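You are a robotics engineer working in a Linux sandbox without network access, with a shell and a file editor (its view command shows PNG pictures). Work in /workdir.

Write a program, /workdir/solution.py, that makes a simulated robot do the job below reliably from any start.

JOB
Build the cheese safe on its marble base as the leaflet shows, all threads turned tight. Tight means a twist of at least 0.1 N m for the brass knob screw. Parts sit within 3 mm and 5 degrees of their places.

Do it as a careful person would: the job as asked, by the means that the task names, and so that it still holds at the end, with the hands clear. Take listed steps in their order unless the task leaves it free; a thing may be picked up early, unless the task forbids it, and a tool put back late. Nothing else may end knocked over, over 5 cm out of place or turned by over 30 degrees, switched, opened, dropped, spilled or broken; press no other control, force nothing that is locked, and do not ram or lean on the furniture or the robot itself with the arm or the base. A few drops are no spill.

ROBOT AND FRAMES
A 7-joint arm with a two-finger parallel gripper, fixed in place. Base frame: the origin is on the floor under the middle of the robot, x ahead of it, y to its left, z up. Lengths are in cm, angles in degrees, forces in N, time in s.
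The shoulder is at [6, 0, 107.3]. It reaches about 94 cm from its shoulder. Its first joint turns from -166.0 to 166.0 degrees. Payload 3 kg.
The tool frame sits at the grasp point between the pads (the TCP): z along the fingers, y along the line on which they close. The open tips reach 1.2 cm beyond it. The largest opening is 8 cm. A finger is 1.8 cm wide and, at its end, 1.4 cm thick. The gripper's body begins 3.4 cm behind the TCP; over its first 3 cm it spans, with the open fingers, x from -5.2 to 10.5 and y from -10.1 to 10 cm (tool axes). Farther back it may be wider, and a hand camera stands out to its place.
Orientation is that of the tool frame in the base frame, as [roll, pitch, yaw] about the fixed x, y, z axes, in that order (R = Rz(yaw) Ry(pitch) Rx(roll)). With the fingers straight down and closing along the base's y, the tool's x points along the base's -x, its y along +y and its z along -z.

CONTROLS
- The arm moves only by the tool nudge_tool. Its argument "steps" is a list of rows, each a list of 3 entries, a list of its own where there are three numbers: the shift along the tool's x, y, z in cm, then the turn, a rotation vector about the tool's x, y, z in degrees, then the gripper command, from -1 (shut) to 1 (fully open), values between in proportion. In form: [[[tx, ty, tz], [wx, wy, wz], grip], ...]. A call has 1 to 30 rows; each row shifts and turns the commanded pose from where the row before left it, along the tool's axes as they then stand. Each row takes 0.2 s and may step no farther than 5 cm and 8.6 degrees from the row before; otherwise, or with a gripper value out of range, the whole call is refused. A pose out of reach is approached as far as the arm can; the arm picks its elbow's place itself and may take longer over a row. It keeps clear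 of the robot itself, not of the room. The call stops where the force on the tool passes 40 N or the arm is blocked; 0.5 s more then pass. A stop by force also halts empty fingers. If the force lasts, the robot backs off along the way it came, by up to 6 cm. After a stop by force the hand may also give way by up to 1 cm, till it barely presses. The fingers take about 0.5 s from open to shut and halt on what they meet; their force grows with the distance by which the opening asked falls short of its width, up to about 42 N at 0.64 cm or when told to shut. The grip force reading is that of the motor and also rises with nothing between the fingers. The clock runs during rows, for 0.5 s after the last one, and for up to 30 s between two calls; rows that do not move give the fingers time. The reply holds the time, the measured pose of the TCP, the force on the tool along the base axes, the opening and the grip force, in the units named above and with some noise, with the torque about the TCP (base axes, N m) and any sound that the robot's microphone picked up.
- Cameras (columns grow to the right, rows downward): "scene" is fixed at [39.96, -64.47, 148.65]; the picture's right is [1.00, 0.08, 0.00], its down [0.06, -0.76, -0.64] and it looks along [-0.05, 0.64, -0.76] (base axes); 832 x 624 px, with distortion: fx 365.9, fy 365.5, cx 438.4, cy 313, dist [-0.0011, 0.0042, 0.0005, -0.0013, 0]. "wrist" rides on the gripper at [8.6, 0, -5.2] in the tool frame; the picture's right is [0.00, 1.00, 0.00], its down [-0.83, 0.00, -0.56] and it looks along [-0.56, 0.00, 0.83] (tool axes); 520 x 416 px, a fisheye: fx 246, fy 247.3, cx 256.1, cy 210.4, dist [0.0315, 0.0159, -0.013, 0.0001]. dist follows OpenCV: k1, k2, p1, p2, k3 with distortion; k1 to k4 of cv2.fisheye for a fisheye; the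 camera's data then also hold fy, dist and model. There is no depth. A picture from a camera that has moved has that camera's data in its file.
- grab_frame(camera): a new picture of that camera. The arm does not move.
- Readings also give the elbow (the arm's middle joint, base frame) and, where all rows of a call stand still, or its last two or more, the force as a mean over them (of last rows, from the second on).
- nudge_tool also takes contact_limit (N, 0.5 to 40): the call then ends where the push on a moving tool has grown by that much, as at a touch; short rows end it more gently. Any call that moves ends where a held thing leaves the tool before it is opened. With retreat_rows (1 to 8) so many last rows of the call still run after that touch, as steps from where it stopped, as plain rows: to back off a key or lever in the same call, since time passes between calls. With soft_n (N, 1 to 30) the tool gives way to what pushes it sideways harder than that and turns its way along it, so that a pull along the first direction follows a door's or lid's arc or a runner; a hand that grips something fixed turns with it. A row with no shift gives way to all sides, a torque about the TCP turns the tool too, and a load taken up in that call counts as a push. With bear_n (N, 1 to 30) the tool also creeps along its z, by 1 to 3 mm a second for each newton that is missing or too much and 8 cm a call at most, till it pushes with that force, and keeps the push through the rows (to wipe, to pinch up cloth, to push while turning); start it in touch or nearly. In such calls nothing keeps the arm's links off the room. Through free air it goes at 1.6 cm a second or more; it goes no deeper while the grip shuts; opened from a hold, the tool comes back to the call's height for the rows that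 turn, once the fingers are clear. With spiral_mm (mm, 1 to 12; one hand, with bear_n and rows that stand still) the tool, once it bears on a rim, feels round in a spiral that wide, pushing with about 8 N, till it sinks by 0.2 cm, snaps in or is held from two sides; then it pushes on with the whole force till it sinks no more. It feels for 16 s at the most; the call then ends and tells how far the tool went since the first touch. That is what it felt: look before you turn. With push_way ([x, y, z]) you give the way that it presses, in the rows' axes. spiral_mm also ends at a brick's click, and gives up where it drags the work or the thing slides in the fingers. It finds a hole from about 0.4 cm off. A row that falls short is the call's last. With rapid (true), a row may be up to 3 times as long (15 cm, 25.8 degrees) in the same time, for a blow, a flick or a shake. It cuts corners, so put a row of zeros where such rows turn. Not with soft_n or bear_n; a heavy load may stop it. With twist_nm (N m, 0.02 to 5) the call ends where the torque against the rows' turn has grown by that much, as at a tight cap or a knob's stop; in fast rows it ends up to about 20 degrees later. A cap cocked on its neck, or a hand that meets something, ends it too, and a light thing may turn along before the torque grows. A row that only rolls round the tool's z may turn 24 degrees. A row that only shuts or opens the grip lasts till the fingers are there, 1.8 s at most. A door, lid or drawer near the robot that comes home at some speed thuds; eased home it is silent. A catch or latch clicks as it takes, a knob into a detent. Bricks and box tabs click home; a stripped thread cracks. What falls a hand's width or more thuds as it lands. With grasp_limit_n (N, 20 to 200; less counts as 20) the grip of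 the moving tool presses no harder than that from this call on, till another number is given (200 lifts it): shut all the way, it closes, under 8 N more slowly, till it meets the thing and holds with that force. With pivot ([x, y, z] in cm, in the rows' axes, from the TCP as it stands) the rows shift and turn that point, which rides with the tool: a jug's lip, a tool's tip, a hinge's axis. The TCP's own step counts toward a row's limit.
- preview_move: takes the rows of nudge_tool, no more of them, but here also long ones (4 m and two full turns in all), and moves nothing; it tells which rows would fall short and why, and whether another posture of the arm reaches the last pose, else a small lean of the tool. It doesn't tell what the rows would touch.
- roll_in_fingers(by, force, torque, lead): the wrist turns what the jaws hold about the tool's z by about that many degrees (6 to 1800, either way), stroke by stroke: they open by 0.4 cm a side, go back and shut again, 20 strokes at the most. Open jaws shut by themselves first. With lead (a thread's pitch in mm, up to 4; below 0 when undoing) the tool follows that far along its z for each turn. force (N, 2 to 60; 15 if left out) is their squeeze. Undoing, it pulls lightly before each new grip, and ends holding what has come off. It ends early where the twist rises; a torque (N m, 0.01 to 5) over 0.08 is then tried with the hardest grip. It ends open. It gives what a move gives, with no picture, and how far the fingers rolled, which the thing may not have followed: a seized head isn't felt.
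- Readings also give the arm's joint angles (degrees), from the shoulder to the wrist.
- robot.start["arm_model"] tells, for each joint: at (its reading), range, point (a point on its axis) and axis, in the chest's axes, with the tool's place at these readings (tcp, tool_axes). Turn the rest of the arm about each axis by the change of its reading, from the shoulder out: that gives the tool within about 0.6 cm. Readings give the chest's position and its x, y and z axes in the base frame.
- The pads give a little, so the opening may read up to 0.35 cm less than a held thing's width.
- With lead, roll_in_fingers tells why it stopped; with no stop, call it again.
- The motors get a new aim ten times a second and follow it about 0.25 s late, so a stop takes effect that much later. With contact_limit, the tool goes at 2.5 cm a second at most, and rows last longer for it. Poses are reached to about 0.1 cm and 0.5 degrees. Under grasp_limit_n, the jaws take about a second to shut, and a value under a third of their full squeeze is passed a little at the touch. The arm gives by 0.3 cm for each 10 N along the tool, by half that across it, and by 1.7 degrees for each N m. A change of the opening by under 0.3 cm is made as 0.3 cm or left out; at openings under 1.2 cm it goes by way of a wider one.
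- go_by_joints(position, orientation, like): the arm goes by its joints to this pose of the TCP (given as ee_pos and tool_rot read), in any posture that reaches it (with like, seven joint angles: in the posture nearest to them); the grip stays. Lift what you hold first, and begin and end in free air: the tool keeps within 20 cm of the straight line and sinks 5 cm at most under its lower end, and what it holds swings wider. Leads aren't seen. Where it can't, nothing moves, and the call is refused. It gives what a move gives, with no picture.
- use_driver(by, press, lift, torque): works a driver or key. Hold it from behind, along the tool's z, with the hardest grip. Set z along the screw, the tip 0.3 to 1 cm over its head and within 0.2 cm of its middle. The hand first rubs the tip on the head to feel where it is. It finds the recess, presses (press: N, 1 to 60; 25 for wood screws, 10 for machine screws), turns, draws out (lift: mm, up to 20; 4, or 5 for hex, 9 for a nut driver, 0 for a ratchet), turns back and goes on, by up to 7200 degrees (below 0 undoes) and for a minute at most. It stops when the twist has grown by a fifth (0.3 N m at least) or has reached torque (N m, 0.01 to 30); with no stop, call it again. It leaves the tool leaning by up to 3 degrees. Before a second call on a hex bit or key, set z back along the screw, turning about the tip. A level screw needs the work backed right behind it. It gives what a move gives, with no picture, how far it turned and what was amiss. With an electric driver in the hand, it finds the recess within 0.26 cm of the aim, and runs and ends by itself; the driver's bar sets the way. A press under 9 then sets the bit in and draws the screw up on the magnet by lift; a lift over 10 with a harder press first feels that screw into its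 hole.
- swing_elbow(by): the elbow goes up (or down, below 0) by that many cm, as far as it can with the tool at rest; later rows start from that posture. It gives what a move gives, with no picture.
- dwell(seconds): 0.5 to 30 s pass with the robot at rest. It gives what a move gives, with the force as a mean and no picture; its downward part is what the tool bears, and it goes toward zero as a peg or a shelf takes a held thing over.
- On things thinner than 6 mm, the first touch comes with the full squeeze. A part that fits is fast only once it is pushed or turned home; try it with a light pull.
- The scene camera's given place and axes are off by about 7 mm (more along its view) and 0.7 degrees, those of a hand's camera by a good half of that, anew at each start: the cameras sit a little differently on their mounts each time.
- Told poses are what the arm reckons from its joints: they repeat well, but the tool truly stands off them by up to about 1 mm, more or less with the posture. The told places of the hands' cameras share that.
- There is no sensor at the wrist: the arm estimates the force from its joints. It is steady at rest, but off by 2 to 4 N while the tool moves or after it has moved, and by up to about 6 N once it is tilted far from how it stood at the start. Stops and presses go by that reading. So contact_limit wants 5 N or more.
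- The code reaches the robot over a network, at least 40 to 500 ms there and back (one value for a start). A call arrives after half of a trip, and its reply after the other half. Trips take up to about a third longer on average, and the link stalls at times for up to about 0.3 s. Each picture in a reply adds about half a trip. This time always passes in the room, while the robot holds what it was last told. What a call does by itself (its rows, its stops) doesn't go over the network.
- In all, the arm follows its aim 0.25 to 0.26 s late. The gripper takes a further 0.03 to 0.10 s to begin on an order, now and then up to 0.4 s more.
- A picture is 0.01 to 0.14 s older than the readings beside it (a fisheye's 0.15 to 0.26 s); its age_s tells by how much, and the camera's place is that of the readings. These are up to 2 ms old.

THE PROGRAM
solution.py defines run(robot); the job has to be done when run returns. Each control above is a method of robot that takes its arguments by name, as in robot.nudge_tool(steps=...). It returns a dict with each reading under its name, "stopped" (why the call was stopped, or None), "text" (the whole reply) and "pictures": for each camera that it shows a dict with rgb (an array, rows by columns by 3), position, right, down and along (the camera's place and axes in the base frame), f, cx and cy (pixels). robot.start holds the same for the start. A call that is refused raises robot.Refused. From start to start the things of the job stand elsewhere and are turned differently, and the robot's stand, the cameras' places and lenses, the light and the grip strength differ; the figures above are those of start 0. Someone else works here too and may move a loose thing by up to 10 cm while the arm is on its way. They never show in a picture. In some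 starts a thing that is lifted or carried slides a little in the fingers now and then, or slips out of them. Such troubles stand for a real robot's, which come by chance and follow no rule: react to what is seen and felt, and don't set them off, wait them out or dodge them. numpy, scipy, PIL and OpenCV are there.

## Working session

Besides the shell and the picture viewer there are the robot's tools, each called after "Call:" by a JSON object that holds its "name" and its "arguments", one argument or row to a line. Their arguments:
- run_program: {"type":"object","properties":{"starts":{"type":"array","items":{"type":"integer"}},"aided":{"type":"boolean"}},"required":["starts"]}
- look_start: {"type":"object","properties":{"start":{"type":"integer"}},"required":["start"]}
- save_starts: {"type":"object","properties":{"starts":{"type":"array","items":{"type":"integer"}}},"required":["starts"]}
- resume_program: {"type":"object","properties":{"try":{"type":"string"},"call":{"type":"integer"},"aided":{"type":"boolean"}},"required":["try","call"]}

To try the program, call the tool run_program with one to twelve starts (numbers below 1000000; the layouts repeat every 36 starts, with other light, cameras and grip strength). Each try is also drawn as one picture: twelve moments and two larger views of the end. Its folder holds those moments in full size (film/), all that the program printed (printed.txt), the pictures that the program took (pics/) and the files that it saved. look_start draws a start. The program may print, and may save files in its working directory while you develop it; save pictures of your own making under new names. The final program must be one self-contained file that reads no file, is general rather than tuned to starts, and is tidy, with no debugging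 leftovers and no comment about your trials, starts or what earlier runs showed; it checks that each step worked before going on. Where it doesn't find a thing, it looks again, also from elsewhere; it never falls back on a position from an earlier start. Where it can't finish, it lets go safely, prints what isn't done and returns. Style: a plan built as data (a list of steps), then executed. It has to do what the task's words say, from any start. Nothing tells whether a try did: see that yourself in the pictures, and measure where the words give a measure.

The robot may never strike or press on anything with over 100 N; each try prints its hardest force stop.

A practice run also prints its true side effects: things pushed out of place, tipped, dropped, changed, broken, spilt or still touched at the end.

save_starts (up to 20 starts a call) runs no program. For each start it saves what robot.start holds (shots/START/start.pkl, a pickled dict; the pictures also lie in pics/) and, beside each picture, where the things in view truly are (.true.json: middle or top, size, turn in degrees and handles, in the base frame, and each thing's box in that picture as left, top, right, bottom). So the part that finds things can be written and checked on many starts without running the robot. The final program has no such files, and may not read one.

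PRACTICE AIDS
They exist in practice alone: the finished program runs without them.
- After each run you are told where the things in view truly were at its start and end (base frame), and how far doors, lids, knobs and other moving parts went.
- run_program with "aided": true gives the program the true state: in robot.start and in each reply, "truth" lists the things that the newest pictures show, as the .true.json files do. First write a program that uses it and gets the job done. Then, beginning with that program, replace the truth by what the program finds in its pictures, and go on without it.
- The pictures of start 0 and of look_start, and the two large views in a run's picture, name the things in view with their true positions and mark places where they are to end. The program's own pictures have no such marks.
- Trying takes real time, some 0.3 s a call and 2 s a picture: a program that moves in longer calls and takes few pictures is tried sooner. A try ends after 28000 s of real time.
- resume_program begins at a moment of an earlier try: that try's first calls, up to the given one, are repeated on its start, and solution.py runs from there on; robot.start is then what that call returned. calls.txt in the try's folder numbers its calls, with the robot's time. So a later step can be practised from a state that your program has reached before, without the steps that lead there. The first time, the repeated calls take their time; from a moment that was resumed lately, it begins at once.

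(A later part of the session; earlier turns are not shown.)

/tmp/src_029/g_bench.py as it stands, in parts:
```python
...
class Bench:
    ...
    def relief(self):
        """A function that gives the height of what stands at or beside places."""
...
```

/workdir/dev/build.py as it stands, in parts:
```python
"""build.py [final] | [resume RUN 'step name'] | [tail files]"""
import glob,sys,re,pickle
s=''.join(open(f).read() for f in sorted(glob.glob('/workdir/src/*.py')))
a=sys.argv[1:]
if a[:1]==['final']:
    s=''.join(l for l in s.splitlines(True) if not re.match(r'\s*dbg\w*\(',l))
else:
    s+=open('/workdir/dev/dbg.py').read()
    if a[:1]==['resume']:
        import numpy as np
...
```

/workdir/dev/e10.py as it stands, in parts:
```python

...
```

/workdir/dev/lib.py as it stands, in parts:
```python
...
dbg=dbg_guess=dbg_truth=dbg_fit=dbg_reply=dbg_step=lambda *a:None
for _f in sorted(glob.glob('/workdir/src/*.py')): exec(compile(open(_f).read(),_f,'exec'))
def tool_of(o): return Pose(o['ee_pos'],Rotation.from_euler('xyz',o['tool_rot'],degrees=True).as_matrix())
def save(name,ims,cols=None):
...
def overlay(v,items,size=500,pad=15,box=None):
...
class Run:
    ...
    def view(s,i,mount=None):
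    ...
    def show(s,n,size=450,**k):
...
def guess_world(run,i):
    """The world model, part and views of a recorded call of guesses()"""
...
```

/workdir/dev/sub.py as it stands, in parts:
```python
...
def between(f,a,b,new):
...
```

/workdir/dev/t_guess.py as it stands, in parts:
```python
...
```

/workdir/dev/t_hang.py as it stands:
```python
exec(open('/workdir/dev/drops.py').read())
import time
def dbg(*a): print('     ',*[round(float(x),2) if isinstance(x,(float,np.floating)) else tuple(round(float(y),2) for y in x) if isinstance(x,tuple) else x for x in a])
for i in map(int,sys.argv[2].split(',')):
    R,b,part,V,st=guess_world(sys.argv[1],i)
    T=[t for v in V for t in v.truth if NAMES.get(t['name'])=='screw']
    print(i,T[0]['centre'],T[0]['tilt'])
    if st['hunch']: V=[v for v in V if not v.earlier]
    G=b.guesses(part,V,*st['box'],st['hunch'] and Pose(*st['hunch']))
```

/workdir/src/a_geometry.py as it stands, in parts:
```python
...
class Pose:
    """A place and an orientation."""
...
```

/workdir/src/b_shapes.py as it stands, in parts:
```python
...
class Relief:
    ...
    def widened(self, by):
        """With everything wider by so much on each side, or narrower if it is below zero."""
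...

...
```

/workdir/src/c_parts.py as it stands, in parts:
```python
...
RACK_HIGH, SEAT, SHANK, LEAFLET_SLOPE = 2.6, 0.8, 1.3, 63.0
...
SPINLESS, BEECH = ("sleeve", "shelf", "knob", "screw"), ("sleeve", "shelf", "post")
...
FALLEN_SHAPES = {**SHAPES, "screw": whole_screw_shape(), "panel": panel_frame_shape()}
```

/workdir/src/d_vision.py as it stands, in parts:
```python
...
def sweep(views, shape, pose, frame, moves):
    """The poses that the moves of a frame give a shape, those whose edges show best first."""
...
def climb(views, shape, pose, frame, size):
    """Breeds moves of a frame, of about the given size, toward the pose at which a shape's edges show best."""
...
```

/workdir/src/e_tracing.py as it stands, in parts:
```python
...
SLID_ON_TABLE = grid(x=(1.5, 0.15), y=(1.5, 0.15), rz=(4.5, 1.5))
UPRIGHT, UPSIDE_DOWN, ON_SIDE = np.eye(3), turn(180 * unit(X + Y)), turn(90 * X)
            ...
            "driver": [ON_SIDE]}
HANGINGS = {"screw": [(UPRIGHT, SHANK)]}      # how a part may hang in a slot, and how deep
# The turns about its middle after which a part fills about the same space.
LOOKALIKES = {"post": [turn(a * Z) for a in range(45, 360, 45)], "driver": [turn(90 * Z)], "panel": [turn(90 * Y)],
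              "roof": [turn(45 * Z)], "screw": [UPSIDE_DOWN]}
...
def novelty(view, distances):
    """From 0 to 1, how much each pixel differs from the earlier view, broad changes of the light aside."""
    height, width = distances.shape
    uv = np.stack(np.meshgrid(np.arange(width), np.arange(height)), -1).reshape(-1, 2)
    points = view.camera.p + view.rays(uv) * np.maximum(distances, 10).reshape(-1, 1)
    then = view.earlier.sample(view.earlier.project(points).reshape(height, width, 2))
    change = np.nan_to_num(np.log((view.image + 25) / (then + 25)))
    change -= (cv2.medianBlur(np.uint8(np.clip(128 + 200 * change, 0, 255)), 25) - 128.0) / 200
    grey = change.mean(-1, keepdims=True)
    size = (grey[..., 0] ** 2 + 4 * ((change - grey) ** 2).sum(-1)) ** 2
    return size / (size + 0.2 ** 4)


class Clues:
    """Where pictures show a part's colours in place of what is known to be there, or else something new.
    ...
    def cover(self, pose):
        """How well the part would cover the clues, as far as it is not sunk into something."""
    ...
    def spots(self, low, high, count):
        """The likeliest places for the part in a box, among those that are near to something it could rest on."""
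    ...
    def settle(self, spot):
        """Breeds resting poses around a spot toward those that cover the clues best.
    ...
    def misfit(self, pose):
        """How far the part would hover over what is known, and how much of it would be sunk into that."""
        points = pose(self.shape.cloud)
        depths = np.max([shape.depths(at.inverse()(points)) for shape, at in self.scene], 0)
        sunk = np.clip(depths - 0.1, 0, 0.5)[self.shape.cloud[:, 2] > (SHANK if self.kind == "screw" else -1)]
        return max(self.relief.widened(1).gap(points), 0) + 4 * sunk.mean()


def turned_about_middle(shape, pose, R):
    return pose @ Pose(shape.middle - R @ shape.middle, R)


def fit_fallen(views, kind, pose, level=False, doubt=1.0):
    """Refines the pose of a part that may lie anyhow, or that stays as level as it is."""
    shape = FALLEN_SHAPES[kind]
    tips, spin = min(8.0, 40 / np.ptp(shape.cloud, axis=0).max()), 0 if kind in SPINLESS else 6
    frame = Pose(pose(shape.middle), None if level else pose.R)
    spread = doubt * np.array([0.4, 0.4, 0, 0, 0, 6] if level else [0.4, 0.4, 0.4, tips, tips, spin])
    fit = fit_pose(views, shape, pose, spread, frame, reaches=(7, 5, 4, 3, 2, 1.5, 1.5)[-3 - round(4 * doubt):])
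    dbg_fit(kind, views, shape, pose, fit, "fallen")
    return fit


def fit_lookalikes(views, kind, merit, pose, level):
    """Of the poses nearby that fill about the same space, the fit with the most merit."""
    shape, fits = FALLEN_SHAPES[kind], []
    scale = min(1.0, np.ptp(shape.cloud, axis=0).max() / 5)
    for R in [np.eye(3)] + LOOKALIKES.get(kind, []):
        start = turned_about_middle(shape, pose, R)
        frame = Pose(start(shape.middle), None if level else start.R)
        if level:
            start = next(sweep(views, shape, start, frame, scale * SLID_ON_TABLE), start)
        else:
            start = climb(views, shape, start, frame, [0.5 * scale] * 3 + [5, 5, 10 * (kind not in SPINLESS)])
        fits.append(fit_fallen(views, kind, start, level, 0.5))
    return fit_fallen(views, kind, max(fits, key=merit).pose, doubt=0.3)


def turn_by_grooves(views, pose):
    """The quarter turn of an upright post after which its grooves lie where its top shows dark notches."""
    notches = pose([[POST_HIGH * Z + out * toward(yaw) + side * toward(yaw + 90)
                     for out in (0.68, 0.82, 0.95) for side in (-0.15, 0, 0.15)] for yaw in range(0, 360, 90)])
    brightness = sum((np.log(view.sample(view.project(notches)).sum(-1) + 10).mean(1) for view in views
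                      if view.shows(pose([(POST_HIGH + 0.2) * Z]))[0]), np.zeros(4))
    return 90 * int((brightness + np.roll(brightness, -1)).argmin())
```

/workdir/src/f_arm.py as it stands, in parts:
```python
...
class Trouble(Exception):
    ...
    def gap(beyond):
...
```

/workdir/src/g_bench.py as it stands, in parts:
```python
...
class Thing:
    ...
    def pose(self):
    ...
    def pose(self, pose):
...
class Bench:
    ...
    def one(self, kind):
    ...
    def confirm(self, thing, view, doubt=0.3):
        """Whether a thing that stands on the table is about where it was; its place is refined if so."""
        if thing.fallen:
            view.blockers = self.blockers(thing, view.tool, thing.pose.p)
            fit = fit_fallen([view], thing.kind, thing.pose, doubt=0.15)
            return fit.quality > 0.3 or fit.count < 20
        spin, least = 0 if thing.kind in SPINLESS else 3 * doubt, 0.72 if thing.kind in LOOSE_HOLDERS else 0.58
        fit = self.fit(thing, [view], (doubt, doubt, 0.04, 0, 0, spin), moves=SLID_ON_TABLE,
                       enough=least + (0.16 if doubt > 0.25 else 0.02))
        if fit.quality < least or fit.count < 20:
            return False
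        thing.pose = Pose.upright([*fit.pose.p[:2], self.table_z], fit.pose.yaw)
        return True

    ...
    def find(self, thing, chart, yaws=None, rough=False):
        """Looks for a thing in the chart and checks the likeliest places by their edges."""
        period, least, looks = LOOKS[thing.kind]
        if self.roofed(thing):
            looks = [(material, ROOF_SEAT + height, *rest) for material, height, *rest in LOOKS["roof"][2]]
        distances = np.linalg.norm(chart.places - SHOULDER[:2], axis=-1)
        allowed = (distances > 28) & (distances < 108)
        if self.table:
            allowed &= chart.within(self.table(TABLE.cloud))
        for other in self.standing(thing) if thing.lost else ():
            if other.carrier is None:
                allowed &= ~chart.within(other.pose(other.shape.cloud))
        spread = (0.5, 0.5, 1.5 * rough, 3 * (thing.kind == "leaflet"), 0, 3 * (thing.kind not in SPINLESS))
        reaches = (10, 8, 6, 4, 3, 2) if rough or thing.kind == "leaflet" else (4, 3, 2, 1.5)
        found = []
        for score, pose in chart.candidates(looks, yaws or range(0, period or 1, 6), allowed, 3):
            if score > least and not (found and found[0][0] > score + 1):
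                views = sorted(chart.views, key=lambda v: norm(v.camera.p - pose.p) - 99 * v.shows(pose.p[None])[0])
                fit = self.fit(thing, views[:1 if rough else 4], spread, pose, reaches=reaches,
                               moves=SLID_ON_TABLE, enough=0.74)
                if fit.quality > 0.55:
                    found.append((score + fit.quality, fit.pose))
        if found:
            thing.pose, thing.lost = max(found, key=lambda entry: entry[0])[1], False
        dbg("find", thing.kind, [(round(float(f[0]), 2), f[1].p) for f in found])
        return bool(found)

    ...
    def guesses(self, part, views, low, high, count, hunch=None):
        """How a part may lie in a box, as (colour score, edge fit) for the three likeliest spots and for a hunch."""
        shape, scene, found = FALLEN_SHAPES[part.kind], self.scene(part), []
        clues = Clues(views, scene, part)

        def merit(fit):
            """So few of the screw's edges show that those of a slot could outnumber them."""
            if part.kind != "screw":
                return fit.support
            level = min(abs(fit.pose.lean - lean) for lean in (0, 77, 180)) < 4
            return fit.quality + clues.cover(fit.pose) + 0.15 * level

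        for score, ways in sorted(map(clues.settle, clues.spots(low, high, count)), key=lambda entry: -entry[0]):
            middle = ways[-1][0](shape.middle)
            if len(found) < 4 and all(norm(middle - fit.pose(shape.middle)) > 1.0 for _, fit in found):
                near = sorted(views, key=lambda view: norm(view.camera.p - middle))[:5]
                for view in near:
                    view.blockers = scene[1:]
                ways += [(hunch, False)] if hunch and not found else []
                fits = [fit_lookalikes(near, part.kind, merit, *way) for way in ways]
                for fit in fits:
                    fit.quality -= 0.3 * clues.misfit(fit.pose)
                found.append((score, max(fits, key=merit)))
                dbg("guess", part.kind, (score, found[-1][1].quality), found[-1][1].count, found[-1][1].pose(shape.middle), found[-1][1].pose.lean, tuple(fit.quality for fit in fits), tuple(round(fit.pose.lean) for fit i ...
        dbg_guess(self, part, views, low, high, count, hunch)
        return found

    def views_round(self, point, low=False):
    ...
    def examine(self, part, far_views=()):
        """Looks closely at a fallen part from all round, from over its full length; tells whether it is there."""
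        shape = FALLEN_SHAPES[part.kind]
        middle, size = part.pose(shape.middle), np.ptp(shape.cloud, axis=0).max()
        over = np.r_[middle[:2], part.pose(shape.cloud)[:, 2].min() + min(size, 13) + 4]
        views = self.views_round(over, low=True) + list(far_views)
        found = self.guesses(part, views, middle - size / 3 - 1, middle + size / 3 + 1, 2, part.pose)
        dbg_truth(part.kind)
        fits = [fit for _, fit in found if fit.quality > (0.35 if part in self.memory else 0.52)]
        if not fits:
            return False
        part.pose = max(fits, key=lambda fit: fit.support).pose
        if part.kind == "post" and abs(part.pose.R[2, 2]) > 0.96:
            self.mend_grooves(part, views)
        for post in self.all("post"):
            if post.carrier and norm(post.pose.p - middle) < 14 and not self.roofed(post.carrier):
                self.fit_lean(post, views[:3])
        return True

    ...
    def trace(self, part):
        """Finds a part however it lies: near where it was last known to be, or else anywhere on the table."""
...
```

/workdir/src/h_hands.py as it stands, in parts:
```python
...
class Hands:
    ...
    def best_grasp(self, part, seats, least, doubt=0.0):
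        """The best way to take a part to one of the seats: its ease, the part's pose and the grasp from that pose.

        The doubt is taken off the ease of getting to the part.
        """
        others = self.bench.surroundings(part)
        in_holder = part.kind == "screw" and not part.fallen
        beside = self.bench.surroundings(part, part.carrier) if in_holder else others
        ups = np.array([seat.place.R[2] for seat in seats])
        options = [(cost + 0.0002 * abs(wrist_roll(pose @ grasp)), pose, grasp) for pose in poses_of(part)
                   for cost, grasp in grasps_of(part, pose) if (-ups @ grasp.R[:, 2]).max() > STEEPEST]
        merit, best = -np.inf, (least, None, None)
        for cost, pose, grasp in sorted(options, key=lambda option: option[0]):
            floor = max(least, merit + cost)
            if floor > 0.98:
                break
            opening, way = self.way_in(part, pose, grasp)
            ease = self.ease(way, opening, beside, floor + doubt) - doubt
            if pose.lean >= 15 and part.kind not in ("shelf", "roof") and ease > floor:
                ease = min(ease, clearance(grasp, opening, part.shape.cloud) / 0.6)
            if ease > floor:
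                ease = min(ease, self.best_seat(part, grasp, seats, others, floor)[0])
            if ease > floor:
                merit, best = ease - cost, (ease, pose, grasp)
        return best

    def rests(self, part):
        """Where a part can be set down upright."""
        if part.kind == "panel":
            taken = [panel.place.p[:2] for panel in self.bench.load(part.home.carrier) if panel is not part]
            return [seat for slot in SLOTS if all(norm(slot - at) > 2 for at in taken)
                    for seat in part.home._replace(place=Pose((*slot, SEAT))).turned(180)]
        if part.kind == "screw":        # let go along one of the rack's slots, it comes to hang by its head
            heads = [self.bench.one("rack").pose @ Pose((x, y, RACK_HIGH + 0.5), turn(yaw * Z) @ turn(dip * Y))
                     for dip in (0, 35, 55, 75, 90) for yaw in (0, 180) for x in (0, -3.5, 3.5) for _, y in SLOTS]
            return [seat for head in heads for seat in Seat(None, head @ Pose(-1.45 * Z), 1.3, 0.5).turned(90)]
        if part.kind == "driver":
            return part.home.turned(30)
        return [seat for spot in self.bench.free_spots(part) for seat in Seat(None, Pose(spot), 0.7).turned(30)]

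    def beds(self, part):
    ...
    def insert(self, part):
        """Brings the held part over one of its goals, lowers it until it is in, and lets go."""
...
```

```bash
cd /workdir; cat > /tmp/t.py <<'E'
exec(open('/workdir/dev/drops.py').read())
ims=[]
for i in (6,8,10):
    R,b,part,V,st=guess_world('054_start18',i); V=[v for v in V if not v.earlier]; sh=FALLEN_SHAPES['screw']
    scene=b.scene(part); c=Clues(V,scene,part); print(b.one('rack').pose.p,b.one('rack').pose.yaw,[t for t in V[0].truth if t['name']=='panel holder'][0]['centre'])
    for v in V: v.blockers=scene[1:]
    for spot in c.spots(*st['box']):
        s,ways=c.settle(spot); p=ways[2][0]; print(i,spot,s,p(sh.middle),p.lean)
        f=fit_fallen(V,'screw',p,True,.5); print('  direct',f.quality,f.count,f.pose(sh.middle),c.cover(f.pose))
        q=next(sweep(V,sh,p,Pose(p(sh.middle)),.34*SLID_ON_TABLE)); g=fit_fallen(V,'screw',q,True,.5); print('  swept',q(sh.middle),g.quality,g.count,g.pose(sh.middle),c.cover(g.pose))
        ims+=[overlay(v,[(sh,p)],260) for v in V]+[overlay(v,[(sh,g.pose)],260) for v in V]; break
save('t',ims,6)
E
python3 /tmp/t.py
```

```text
[68.304 32.274 74.016] 143.9860079254564 [68.2, 32.3, 75.3]
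6 [67.223 25.654 76.784] 0.3964082530604679 [67.085 25.449 76.056] 0.0
  direct 0.55 60 [67.18  25.493 76.056] 0.31275099805665657
  swept [67.136 25.5   76.056] 0.5666666666666667 60 [67.181 25.497 76.056] 0.310198710854507
[68.304 32.274 74.016] 143.9860079254564 [68.2, 32.3, 75.3]
8 [67.43  25.464 77.326] 0.40508959492111996 [67.041 25.514 76.056] 0.0
  direct 0.5166666666666667 60 [67.205 25.534 76.056] 0.32338908485392037
  swept [67.194 25.463 76.056] 0.55 60 [67.184 25.394 76.056] 0.29315395734405086
[68.304 32.274 74.016] 143.9860079254564 [68.3, 32.3, 75.3]
10 [67.161 26.17  76.844] 0.3868002733051992 [66.861 25.885 76.056] 0.0
  direct 0.5666666666666667 60 [66.857 25.776 76.056] 0.2839356812824166
  swept [66.912 25.783 76.056] 0.5666666666666667 60 [66.861 25.762 76.056] 0.2823236597142893
```

View /workdir/view/t.png

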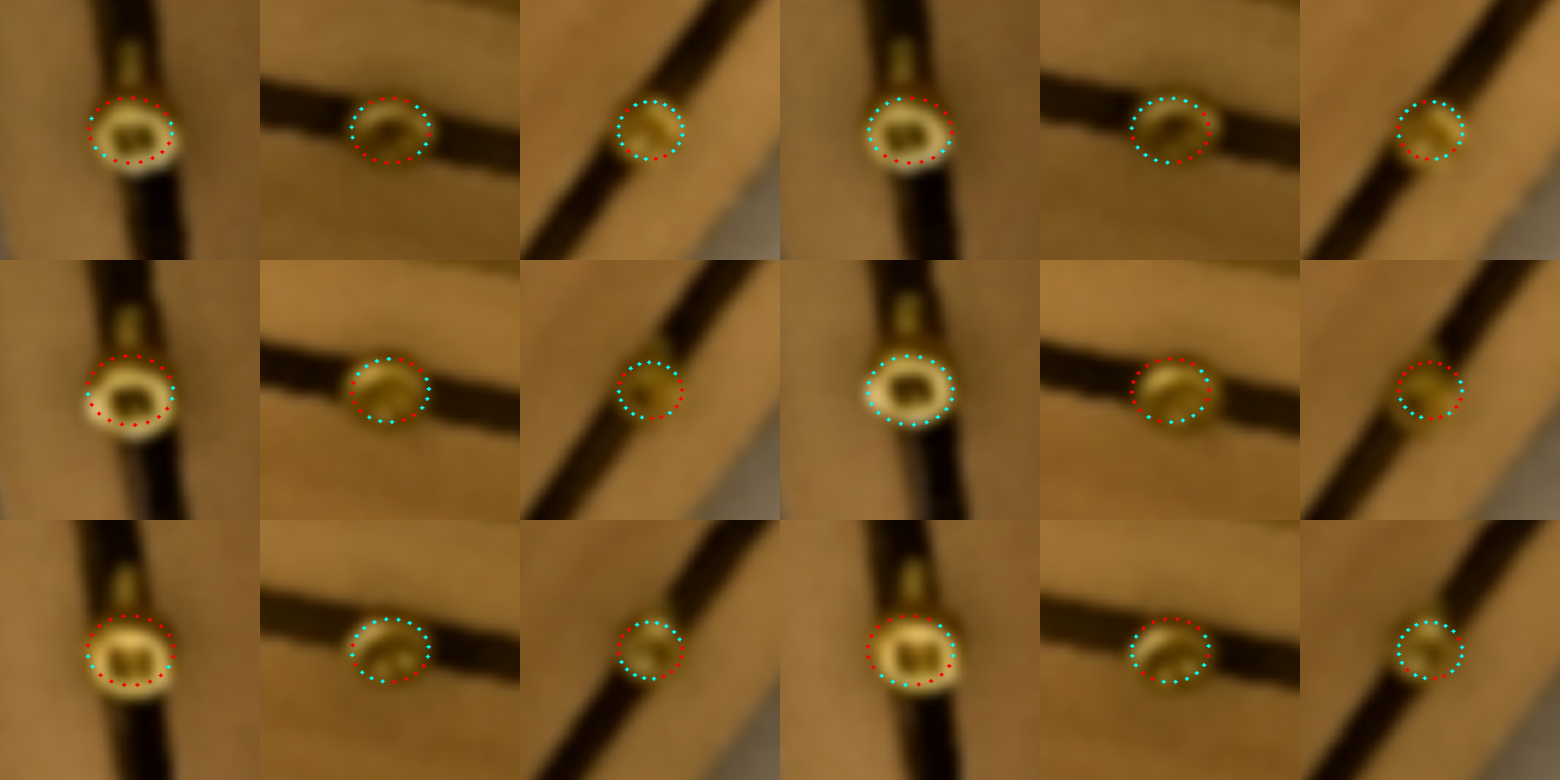

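```bash
cd /workdir; cat > /tmp/ed.py <<'E'
import sys; sys.path.insert(0,'dev'); from sub import *
between('g_b','''
        def merit(fit):
            """So few''','        for score, ways in sorted(map(clues','')
sub('g_b','''                fits = [fit_lookalikes(near, part.kind, merit, *way) for way in ways]
                for fit in fits:
                    fit.quality -= 0.3 * clues.misfit(fit.pose)
                found.append((score, max(fits, key=merit)))
''','''                fits = [clues.fit_lookalikes(near, *way) for way in ways]
                found.append((score, max(fits, key=clues.merit)))
''')
between('e_tr','def fit_lookalikes(','def turn_by_grooves','')
sub('e_tr','''        return max(self.relief.widened(1).gap(points), 0) + 4 * sunk.mean()
''','''        return max(self.relief.widened(1).gap(points), 0) + 4 * sunk.mean()

    def merit(self, fit):
        """How much speaks for a fit. So few of the screw's edges show that those of a slot could outnumber them."""
        if self.kind != "screw":
            return fit.support
        level = min(abs(fit.pose.lean - lean) for lean in (0, 77, 180)) < 4
        return fit.quality * min(1.0, fit.count / 45) + self.cover(fit.pose) + 0.15 * level

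    def fit_lookalikes(self, views, pose, level):
        """Of the poses nearby that fill about the same space, the best fit. A misfit counts against its quality."""
        shape, scale, fits = self.shape, min(1.0, self.size.max() / 5), []

        def refined(start, *options):
            fit = fit_fallen(views, self.kind, start, *options)
            fit.quality -= 0.3 * self.misfit(fit.pose)
            return fit

        for R in [np.eye(3)] + LOOKALIKES.get(self.kind, []):
            start = turned_about_middle(shape, pose, R)
            frame = Pose(start(shape.middle), None if level else start.R)
            if level:
                start = next(sweep(views, shape, start, frame, scale * SLID_ON_TABLE), start)
            else:
                start = climb(views, shape, start, frame, [0.5 * scale] * 3 + [5, 5, 10 * (self.kind not in SPINLESS)])
            fits.append(refined(start, level, 0.5))
        return refined(max(fits, key=self.merit).pose, False, 0.3)
''')
sub('e_tr','[(UPRIGHT, SHANK)]','[(UPRIGHT, SHANK - 0.1)]')
sub('g_b','''self.views_round(over, low=True) + list(far_views)''','''self.views_round(over, low=True) + [view for view in far_views if not view.earlier]''')
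E
python3 /tmp/ed.py; python3 dev/t_hang.py 054_start18 1,2,4,5,6,8,10,11,13,14,16; grep -n "fit_lookalikes" -r src dev | head
```

```text
1 [58.8, 23.6, 74.4] 77
      guess screw (0.48, 0.76) 189 [58.823 23.504 74.461] 74.1 (0.51, 0.75, 0.46, 0.76, 0.75, 0.73) (179.0, 77.0, 179.0, 74.0, 76.0, 78.0)
2 [68.3, 25.1, 76.1] 0
      guess screw (0.43, 0.75) 60 [68.299 24.946 76.164] 0.2 (0.62, 0.58, 0.75, 0.62, 0.7, 0.53) (180.0, 77.0, 0.0, 10.0, 2.0, 82.0)
4 [68.2, 24.8, 76.1] 0
      guess screw (0.43, 0.75) 60 [68.217 24.723 76.185] 0.06 (0.5, 0.51, 0.75, 0.77, 0.78, 0.37) (179.0, 77.0, 0.0, 25.0, 30.0, 104.0)
      guess screw (0.21, 0.46) 170 [69.21  24.18  76.992] 76.85 (0.4, 0.46, 0.49, 0.36, 0.4) (180.0, 77.0, 0.0, 100.0, 100.0)
5 [72.2, 32.0, 77.0] 77
      guess screw (0.41, 0.62) 174 [72.16  31.984 77.043] 73.66 (0.45, 0.61, 0.5, 0.62, 0.54, 0.6) (180.0, 76.0, 0.0, 74.0, 81.0, 17.0)
6 [67.1, 25.6, 76.1] 0
      guess screw (0.4, 0.83) 60 [67.144 25.453 76.186] 0.32 (0.45, 0.45, 0.83, 0.41, 0.59, 0.63) (180.0, 77.0, 0.0, 86.0, 41.0, 50.0)
8 [67.1, 25.6, 76.1] 0
      guess screw (0.41, 0.77) 60 [67.096 25.465 76.207] 0.27 (0.48, 0.4, 0.77, 0.58, 0.68, 0.44) (179.0, 77.0, 0.0, 77.0, 21.0, 6.0)
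10 [66.9, 25.9, 76.1] 0
      guess screw (0.39, 0.75) 60 [66.901 25.784 76.19 ] 0.05 (0.48, 0.67, 0.75, 0.41, 0.5, 0.41) (180.0, 77.0, 0.0, 81.0, 77.0, 15.0)
11 [75.0, 35.4, 77.4] 0
      guess screw (0.44, 0.67) 157 [74.967 35.297 77.425] 0.73 (0.67, 0.41, 0.52, 0.69, 0.61, 0.53) (1.0, 103.0, 0.0, 1.0, 4.0, 19.0)
13 [54.5, 37.4, 87.8] 77
      guess screw (0.57, 0.71) 169 [54.518 37.409 87.809] 75.86 (0.32, 0.64, 0.62, 0.66, 0.71, 0.59) (180.0, 76.0, 0.0, 76.0, 76.0, 79.0)
14 [68.1, 25.0, 76.1] 0
      guess screw (0.37, 0.72) 60 [68.145 24.845 76.179] 0.05 (0.45, 0.46, 0.72, 0.61, 0.37, 0.36) (180.0, 77.0, 0.0, 8.0, 96.0, 70.0)
16 [68.1, 25.0, 76.1] 0
      guess screw (0.44, 0.73) 60 [68.159 24.833 76.132] 0.07 (0.54, 0.53, 0.73, 0.61, 0.64, 0.35) (179.0, 77.0, 0.0, 74.0, 25.0, 112.0)
      guess screw (0.2, 0.52) 176 [68.438 24.8   77.079] 103.09 (0.41, 0.52, 0.57, 0.46, 0.47) (180.0, 103.0, 0.0, 94.0, 93.0)
src/e_tracing.py:171:    def fit_lookalikes(self, views, pose, level):
src/g_bench.py:326:                fits = [clues.fit_lookalikes(near, *way) for way in ways]
```

```bash
cd /workdir; grep -B6 'find again screw' runs/054_start18/trace.txt | cut -c1-220; cat > /tmp/t.py <<'E'
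exec(open('/workdir/dev/drops.py').read())
import re
L=open('/workdir/runs/054_start18/trace.txt').read().split('\n'); R=Run('054_start18')
ims=[]
for i,l in enumerate(L):
    if l.startswith('find again screw'):
        n=int(L[i-1].split()[1]); ims.append(R.show(n,400)); ims.append(R.view(R.rec['fits'][n][2][0][0]).image[:400,:400].astype(np.uint8))
save('t',ims,4)
E
python3 /tmp/t.py
```

```text
TRUTH screw [([67.1, 25.6, 76.1], 9.0, 0)]
grasp screw yaw 45.0 tilt 10.0 (0.34, 9.75, 0.25) [0.   0.   2.76] to block 0.0
  . 583 1553.6 [70.29, 25.44, 94.74] [-179.9, 0.2, -2.5] [1.64, -0.11, -0.66]  2.42 
  . 584 1559.9 [67.64, 26.02, 98.74] [-179.9, -9.5, -130.0] [0.16, 0.8, 0.2]  2.42 
   view 65 call 585
   fit 244 fallen screw [65] q0.20 n20 [-0.    0.    0.   -0.02 -0.01 -0.  ] | [67.18 25.47 75.28] 5.18 T [ 0.08 -0.13 -0.02] -4 tilt 0
find again screw
--
grasp screw yaw -0.0 tilt 105.0 (0.64, 1.96, 103.04) [0.89 0.   0.36] to None 0.0
  . 802 2240.0 [70.92, 24.79, 94.71] [-180.0, 0.1, -3.0] [-0.03, 1.22, 0.75]  2.38 
  . 803 2246.8 [68.59, 24.14, 98.76] [-180.0, -1.5, 156.6] [1.3, 0.7, -0.8]  2.38 
  . 804 2249.2 [68.35, 24.03, 98.75] [-179.7, -1.9, 135.1] [1.59, -0.05, -1.13]  2.38 
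   view 130 call 805
   fit 536 fallen screw [130] q0.22 n59 [-0.01  0.01 -0.   -0.01 -0.    0.02] | [68.72 23.85 77.27] 135.06 T [ 0.06 -0.6   0.99] 169 tilt 0
find again screw
```

View /workdir/view/t.png

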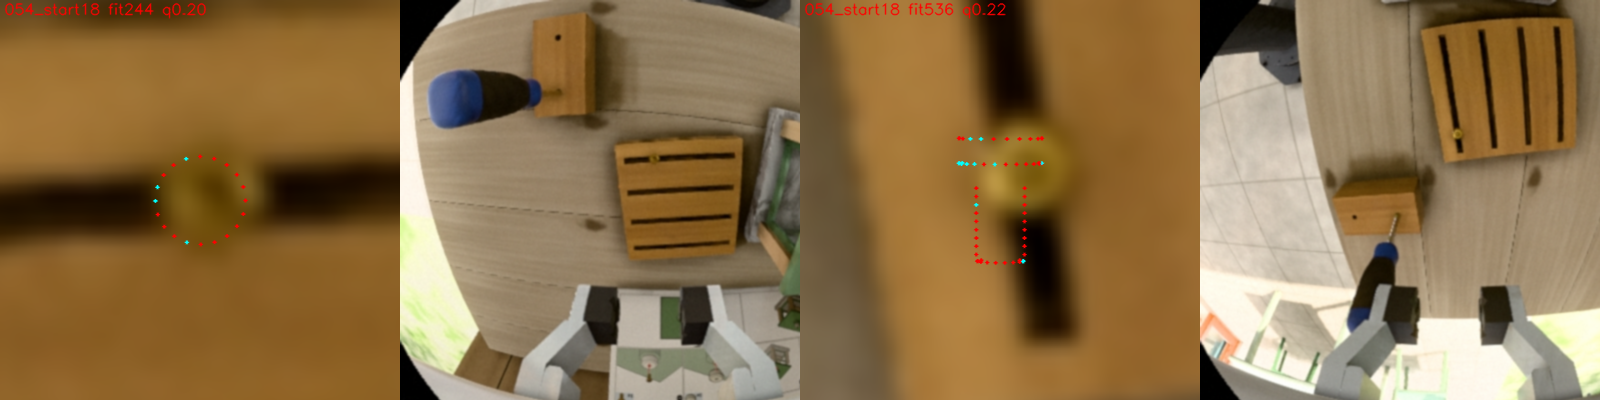

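```bash
cd /workdir; cat > /tmp/ed.py <<'E'
import sys; sys.path.insert(0,'dev'); from sub import *
sub('g_b','''            return fit.quality > 0.3 or fit.count < 20
''','''            return fit.quality > 0.3 or fit.count < 20 or thing.kind == "screw"     # too small to tell
''')
sub('g_b','''        fits = [fit for _, fit in found if fit.quality > (0.35 if part in self.memory else 0.52)]
        if not fits:
            return False
        part.pose = max(fits, key=lambda fit: fit.support).pose
''','''        if part.kind == "screw":
            merit, fit = max(((score + fit.quality - 0.8, fit) for score, fit in found), key=first, default=(0, None))
        else:
            merit, fit = max(((fit.support, fit) for _, fit in found if fit.quality > 0.52), key=first, default=(0, None))
        if merit <= 0:
            return False
        part.pose = fit.pose
''')
sub('e_tr','''    change -= (cv2.medianBlur(np.uint8(np.clip(128 + 200 * change, 0, 255)), 25) - 128.0) / 200
''','''    light = np.exp((cv2.medianBlur(np.uint8(np.clip(128 + 200 * change, 0, 255)), 25) - 128.0) / 200)
    now, around = (view.image + 25) / light, np.ones((3, 3))
    change = np.nan_to_num(np.log(now / np.clip(now, cv2.erode(then + 25, around), cv2.dilate(then + 25, around))))
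''')
sub('e_tr','''broad changes of the light aside."""''','''but for changes of light and tiny shifts."""''')
E
python3 /tmp/ed.py; grep -n "entry\[0\]\|^import\|^from" src/*.py | cut -c1-170; python3 - <<'E'
import re,glob
for f in glob.glob('/workdir/src/*.py'):
    s=open(f).read(); t=s.replace('key=lambda entry: entry[0]','key=first').replace('key=lambda option: option[0]','key=first')
    if t!=s: open(f,'w').write(t)
E
grep -n "first" src/*.py | cut -c1-150
```

```text
src/a_geometry.py:6:from copy import copy
src/a_geometry.py:7:from functools import cache
src/a_geometry.py:8:from heapq import heappop, heappush
src/a_geometry.py:9:from itertools import count, islice, product
src/a_geometry.py:10:from typing import NamedTuple
src/a_geometry.py:12:import cv2
src/a_geometry.py:13:import numpy as np
src/a_geometry.py:14:from scipy import ndimage
src/a_geometry.py:15:from scipy.optimize import least_squares
src/a_geometry.py:16:from scipy.spatial import cKDTree
src/a_geometry.py:17:from scipy.spatial.transform import Rotation
src/g_bench.py:277:            thing.pose, thing.lost = max(found, key=lambda entry: entry[0])[1], False
src/g_bench.py:319:        for score, ways in sorted(map(clues.settle, clues.spots(low, high, count)), key=lambda entry: -entry[0]):
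src/h_hands.py:284:                best = max(best, (ease, seat), key=lambda entry: entry[0])
src/h_hands.py:513:        return max(zip(poses, counts), key=lambda entry: min(entry[1], 90) - norm(entry[0].p - tool.p))
src/a_geometry.py:4:mount is calibrated on the base first. Lengths are in cm, angles in degrees, forces in N.
src/b_shapes.py:92:        first = np.ones(len(points))
src/b_shapes.py:99:            first = np.where(enters < leaves, np.minimum(first, enters), first)
src/b_shapes.py:100:        return first
src/d_vision.py:196:    """The poses that the moves of a frame give a shape, those whose edges show best first."""
src/e_tracing.py:77:    The scene's first item is the table.
src/f_arm.py:131:def eased(length, pace, first, last):
src/f_arm.py:132:    """Shares of a way, in steps that grow from first to pace and shrink again to last."""
src/f_arm.py:135:        up, down = min(pace, first * 1.8 ** len(rising)), min(pace, last * 1.8 ** len(falling))
src/g_bench.py:90:        """Places on the table with room around them, the handiest first."""
src/g_bench.py:119:        def bent(first, second):
src/g_bench.py:121:            way[:, :3] += 3 * shares * (1 - shares) * ((1 - shares) * first + shares * second) * across
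src/g_bench.py:277:            thing.pose, thing.lost = max(found, key=first)[1], False
src/g_bench.py:292:        """Looks for a thing that is no longer where it was: nearby first, then everywhere."""
src/g_bench.py:346:            merit, fit = max(((score + fit.quality - 0.8, fit) for score, fit in found), key=first, default=(0, None))
src/g_bench.py:348:            merit, fit = max(((fit.support, fit) for _, fit in found if fit.quality > 0.52), key=first, default=(0, None))
src/h_hands.py:199:        """Where runs of pushes lead, the cheapest first, as (first push, pose). The first push has to be possible."""
src/h_hands.py:203:            cost, _, first, end = heappop(queue)
src/h_hands.py:206:                yield first, end
src/h_hands.py:208:                heappush(queue, (cost + push.cost, next(order), first, push.end))
src/h_hands.py:284:                best = max(best, (ease, seat), key=first)
src/h_hands.py:299:        for cost, pose, grasp in sorted(options, key=first):
src/h_hands.py:341:        """Where a part could be taken, the best first: the given seats, or places from which to take it anew."""
src/h_hands.py:364:        """The first of the pushes that take a part to where it can be grasped."""
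src/h_hands.py:435:        """Shuts the fingers at a pose. Where their tips come close over something, they feel for it first."""
src/h_hands.py:615:        """Gets the hand clear. A part that it still holds is kept the first time, and set down the next."""
src/i_job.py:51:        """Puts a part over the rod; first slides the base aside if the rod is in the arm's way to it."""
```

```bash
cd /workdir; sed -i 's/key=first/key=by_first/' src/*.py; sed -i 's/^from typing import NamedTuple/from operator import itemgetter\nfrom typing import NamedTuple/' src/a_geometry.py; sed -n 1,40p src/a_geometry.py
```

```text
"""Builds the cheese safe on its marble base.

Parts are found in the wrist camera's pictures and measured by fitting their edges. The camera's
mount is calibrated on the base first. Lengths are in cm, angles in degrees, forces in N.
"""
from copy import copy
from functools import cache
from heapq import heappop, heappush
from itertools import count, islice, product
from operator import itemgetter
from typing import NamedTuple

import cv2
import numpy as np
from scipy import ndimage
from scipy.optimize import least_squares
from scipy.spatial import cKDTree
from scipy.spatial.transform import Rotation

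# ---------------------------------------------------------------------------------- geometry

X, Y, Z = np.eye(3)


def turn(vector):
    """The rotation matrix of a rotation vector."""
    return Rotation.from_rotvec(np.asarray(vector, float), degrees=True).as_matrix()


def turn_of(matrix):
    """The rotation vector of a rotation matrix."""
    return Rotation.from_matrix(matrix).as_rotvec(degrees=True)


def unit(v):
    v = np.asarray(v, float)
    return v / (np.linalg.norm(v, axis=-1, keepdims=True) + 1e-12)


def norm(v):
```

```bash
cd /workdir; sed -i 's/^X, Y, Z = np.eye(3)$/X, Y, Z = np.eye(3)\nby_first = itemgetter(0)/' src/a_geometry.py; python3 dev/t_guess.py 054_start18 0,3,7,12,15 2>&1 | cut -c1-110
```

```text
0 [([58.8, 23.6, 74.4], 77)]
      guess screw (0.74, 0.67) 265 [58.783 23.54  74.453] 77.05 (0.52, 0.67, 0.51, 0.68, 0.69) (179.0, 77.0, 1
      guess screw (0.21, 0.28) 309 [42.538 39.495 87.842] 76.99 (0.16, 0.28, 0.24, 0.29, 0.0) (180.0, 77.0, 18
      guess screw (0.18, 0.31) 239 [62.466 40.797 87.76 ] 76.78 (0.27, 0.31, 0.04, 0.38, -0.05) (180.0, 77.0, 
      guess screw (0.13, 0.63) 60 [48.67  34.271 77.872] 67.15 (0.14, 0.02, 0.07, 0.08, 0.63) (0.0, 77.0, 0.0,
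  t27
3 [([68.2, 24.8, 76.1], 0)]
      guess screw (0.54, 0.75) 80 [68.119 24.73  76.149] 0.07 (0.6, 0.59, 0.75, 0.53, 0.65) (179.0, 77.0, 0.0,
      guess screw (0.22, 0.59) 43 [49.672 32.032 74.433] 77.09 (0.25, 0.59, 0.37, 0.15, 0.68) (180.0, 77.0, 1.
      guess screw (0.18, 0.35) 236 [61.58  40.336 87.787] 77.09 (0.29, 0.35, 0.21, 0.41, -0.05) (1.0, 77.0, 0.
      guess screw (0.17, 0.62) 37 [63.438 44.369 74.756] 179.89 (0.62, 0.18, 0.38, 0.41, 0.59) (180.0, 77.0, 1
  t26
7 [([67.1, 25.6, 76.1], 0)]
      guess screw (0.58, 0.71) 80 [67.077 25.53  76.137] 0.04 (0.57, 0.55, 0.71, 0.36, 0.77) (179.0, 77.0, 0.0
      guess screw (0.27, 0.51) 99 [68.414 22.348 74.756] 179.75 (0.51, 0.38, 0.27, 0.38, 0.47) (180.0, 77.0, 0
      guess screw (0.24, 0.41) 238 [58.243 36.718 87.798] 76.83 (0.38, 0.41, 0.07, 0.4, -0.05) (180.0, 77.0, 1
      guess screw (0.22, 0.21) 220 [61.038 41.116 88.147] 179.67 (0.21, 0.19, 0.07, 0.32, -0.05) (180.0, 77.0,
  t28
12 [([54.5, 37.4, 87.8], 77)]
      guess screw (0.77, 0.65) 227 [54.507 37.432 87.802] 75.09 (0.45, 0.64, 0.7, 0.65, 0.65) (179.0, 75.0, 18
      guess screw (0.27, 0.38) 219 [68.285 21.947 76.425] 76.82 (0.41, 0.38, 0.27, 0.19, 0.14) (180.0, 77.0, 0
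      guess screw (0.23, 0.73) 44 [56.08  51.131 76.954] 0.09 (0.73, 0.55, 0.64, 0.66, 0.66) (0.0, 77.0, 0.0, 
      guess screw (0.2, 0.33) 188 [61.317 40.862 88.169] 0.39 (0.33, 0.26, 0.15, 0.42, -0.03) (0.0, 77.0, 0.0,
  t32
15 [([68.1, 25.0, 76.1], 0)]
      guess screw (0.63, 0.6) 219 [67.968 24.727 77.344] 179.86 (0.6, 0.47, 0.5, 0.49, 0.54) (180.0, 77.0, 0.0
      guess screw (0.22, 0.33) 243 [60.741 39.224 87.833] 76.78 (0.3, 0.33, 0.12, 0.36, 0.0) (180.0, 77.0, 180
      guess screw (0.21, 0.42) 67 [73.07  26.394 76.16 ] 77.0 (0.44, 0.42, 0.3, 0.49, 0.34) (0.0, 77.0, 0.0, 2
      guess screw (0.21, 0.39) 315 [68.983 21.515 77.351] 179.92 (0.39, 0.06, 0.56, 0.26, 0.45) (180.0, 77.0, 
  t21
```

```bash
cd /workdir; sed -i 's/^_DONE=set(); SEED=0; WHERE=.*/_DONE=set(); SEED=7; WHERE=[.5,.8,.3,.65,.9]; CAP[0]=900/' dev/e10.py; python3 dev/build.py resume 053_start18 'run the screw into the knob' dev/e10.py
```

```text
resume runs/053_start18 call 360
```

Call:
{"name": "resume_program", "arguments": {
  "try": "runs/053_start18",
  "call": 360,
  "aided": true
}}

```text
start 18: the program ran to its end; ended at 1157 s after 90 calls; force stops 0; side effects: none; picture: runs/055_start18/film.png
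truly, at the start (base frame, cm): marble base middle [51.4, 43.0, 82.1], turned -44.0 degrees; beech spacer sleeve middle [48.5, 20.7, 76.1], turned -142.0 degrees; round cheese shelf middle [30.8, 50.2, 75.1], turned 37.0 degrees; grooved post middle [16.1, 61.6, 80.8], turned -30.0 degrees; grooved post middle [21.3, 58.6, 80.8], turned -30.0 degrees; grooved post middle [24.3, 63.8, 80.8], turned -30.0 degrees; grooved post middle [19.1, 66.8, 80.8], turned -30.0 degrees; gauze panel middle [64.8, 27.5, 79.7], turned -36.0 degrees; gauze panel middle [67.1, 30.7, 79.7], turned -36.0 degrees; gauze panel middle [69.5, 33.9, 79.7], turned -36.0 degrees; gauze panel middle [71.9, 37.2, 79.7], turned -36.0 degrees; green safe roof middle [40.7, 71.4, 75.4], turned -52.0 degrees; white china knob middle [81.7, 21.5, 75.0], turned -25.0 degrees; cross screwdriver middle [69.5, 12.8, 84.8], turned -136.0 degrees; screwdriver holder middle [67.7, 10.7, 76.2], turned -41.0 degrees
truly, at the end (base frame, cm): marble base middle [51.4, 43.0, 82.1], turned -44.0 degrees; grooved post middle [41.6, 42.8, 80.8], turned -44.0 degrees; grooved post middle [51.3, 52.9, 80.8], turned -134.0 degrees; grooved post middle [51.6, 33.1, 80.8], turned 45.0 degrees; grooved post middle [61.4, 43.1, 80.8], turned 136.0 degrees; gauze panel middle [46.5, 47.9, 81.1], turned 46.0 degrees; gauze panel middle [56.4, 38.1, 81.1], turned 45.0 degrees; green safe roof middle [51.4, 43.0, 87.6], turned -44.0 degrees; white china knob middle [51.4, 43.0, 90.0], turned -99.0 degrees; brass knob screw middle [64.3, 24.4, 74.4], turned 17.0 degrees; cross screwdriver middle [69.5, 12.8, 84.8], turned -136.0 degrees; panel holder middle [68.3, 32.3, 75.3], turned -36.0 degrees; leaflet middle [76.8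, 59.2, 87.3], turned -41.0 degrees; screwdriver holder middle [67.7, 10.7, 76.2], turned -41.0 degrees
cycle 0: forced
cycle 0: the hand cannot get at the screw
cycle 0: the hand cannot get at the screw
cycle 0: the hand cannot get at the screw
cycle 0: the hand cannot get at the screw
cycle 0: the hand cannot get at the screw
cycle 0: the hand cannot get at the screw
cycle 0: the hand cannot get at the screw
Not done: cycle 0; cycle 1; cycle 2; cycle 3.
```

```bash
cd /workdir; cat > dev/ev.sh <<'E'
#!/bin/bash
# events of a run
grep -v '^  \. \|^   view\|^   fit\|^elbow' runs/$1/trace.txt | cut -c1-${2:-150}
E
chmod +x dev/ev.sh; dev/ev.sh 055_start18 115 | awk '/^guess/{n++; if(n>1) next} !/^guess/{n=0} {print}'
```

```text
STEP run the screw into the knob call 362 cpu 1
STEP cycle 0 call 362 cpu 1
grasp screw yaw -50.0 tilt 10.0 (0.38, 10.0, 0.0) [0.   0.   2.76] to block 0.0
width screw 0.9
FORCED DROP [56.58 24.85 88.83]
TROUBLE cycle 0 forced
TRACE screw [56.58 24.85 74.32]
TRUTH screw []
guess screw (0.71, 0.66) 266 [64.33 24.37 74.47] 76.69 (0.54, 0.66, 0.53, 0.66, 0.52) (179.0, 77.0, 179.0, 70.0, 75
TRUTH screw [([64.3, 24.4, 74.4], 17.0, 77)]
TROUBLE cycle 0 the hand cannot get at the screw
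TROUBLE cycle 0 the hand cannot get at the screw
TROUBLE cycle 0 the hand cannot get at the screw
TROUBLE cycle 0 the hand cannot get at the screw
TROUBLE cycle 0 the hand cannot get at the screw
TROUBLE cycle 0 the hand cannot get at the screw
TROUBLE cycle 0 the hand cannot get at the screw
STEP end call 450 cpu 61
END cpu 61
```

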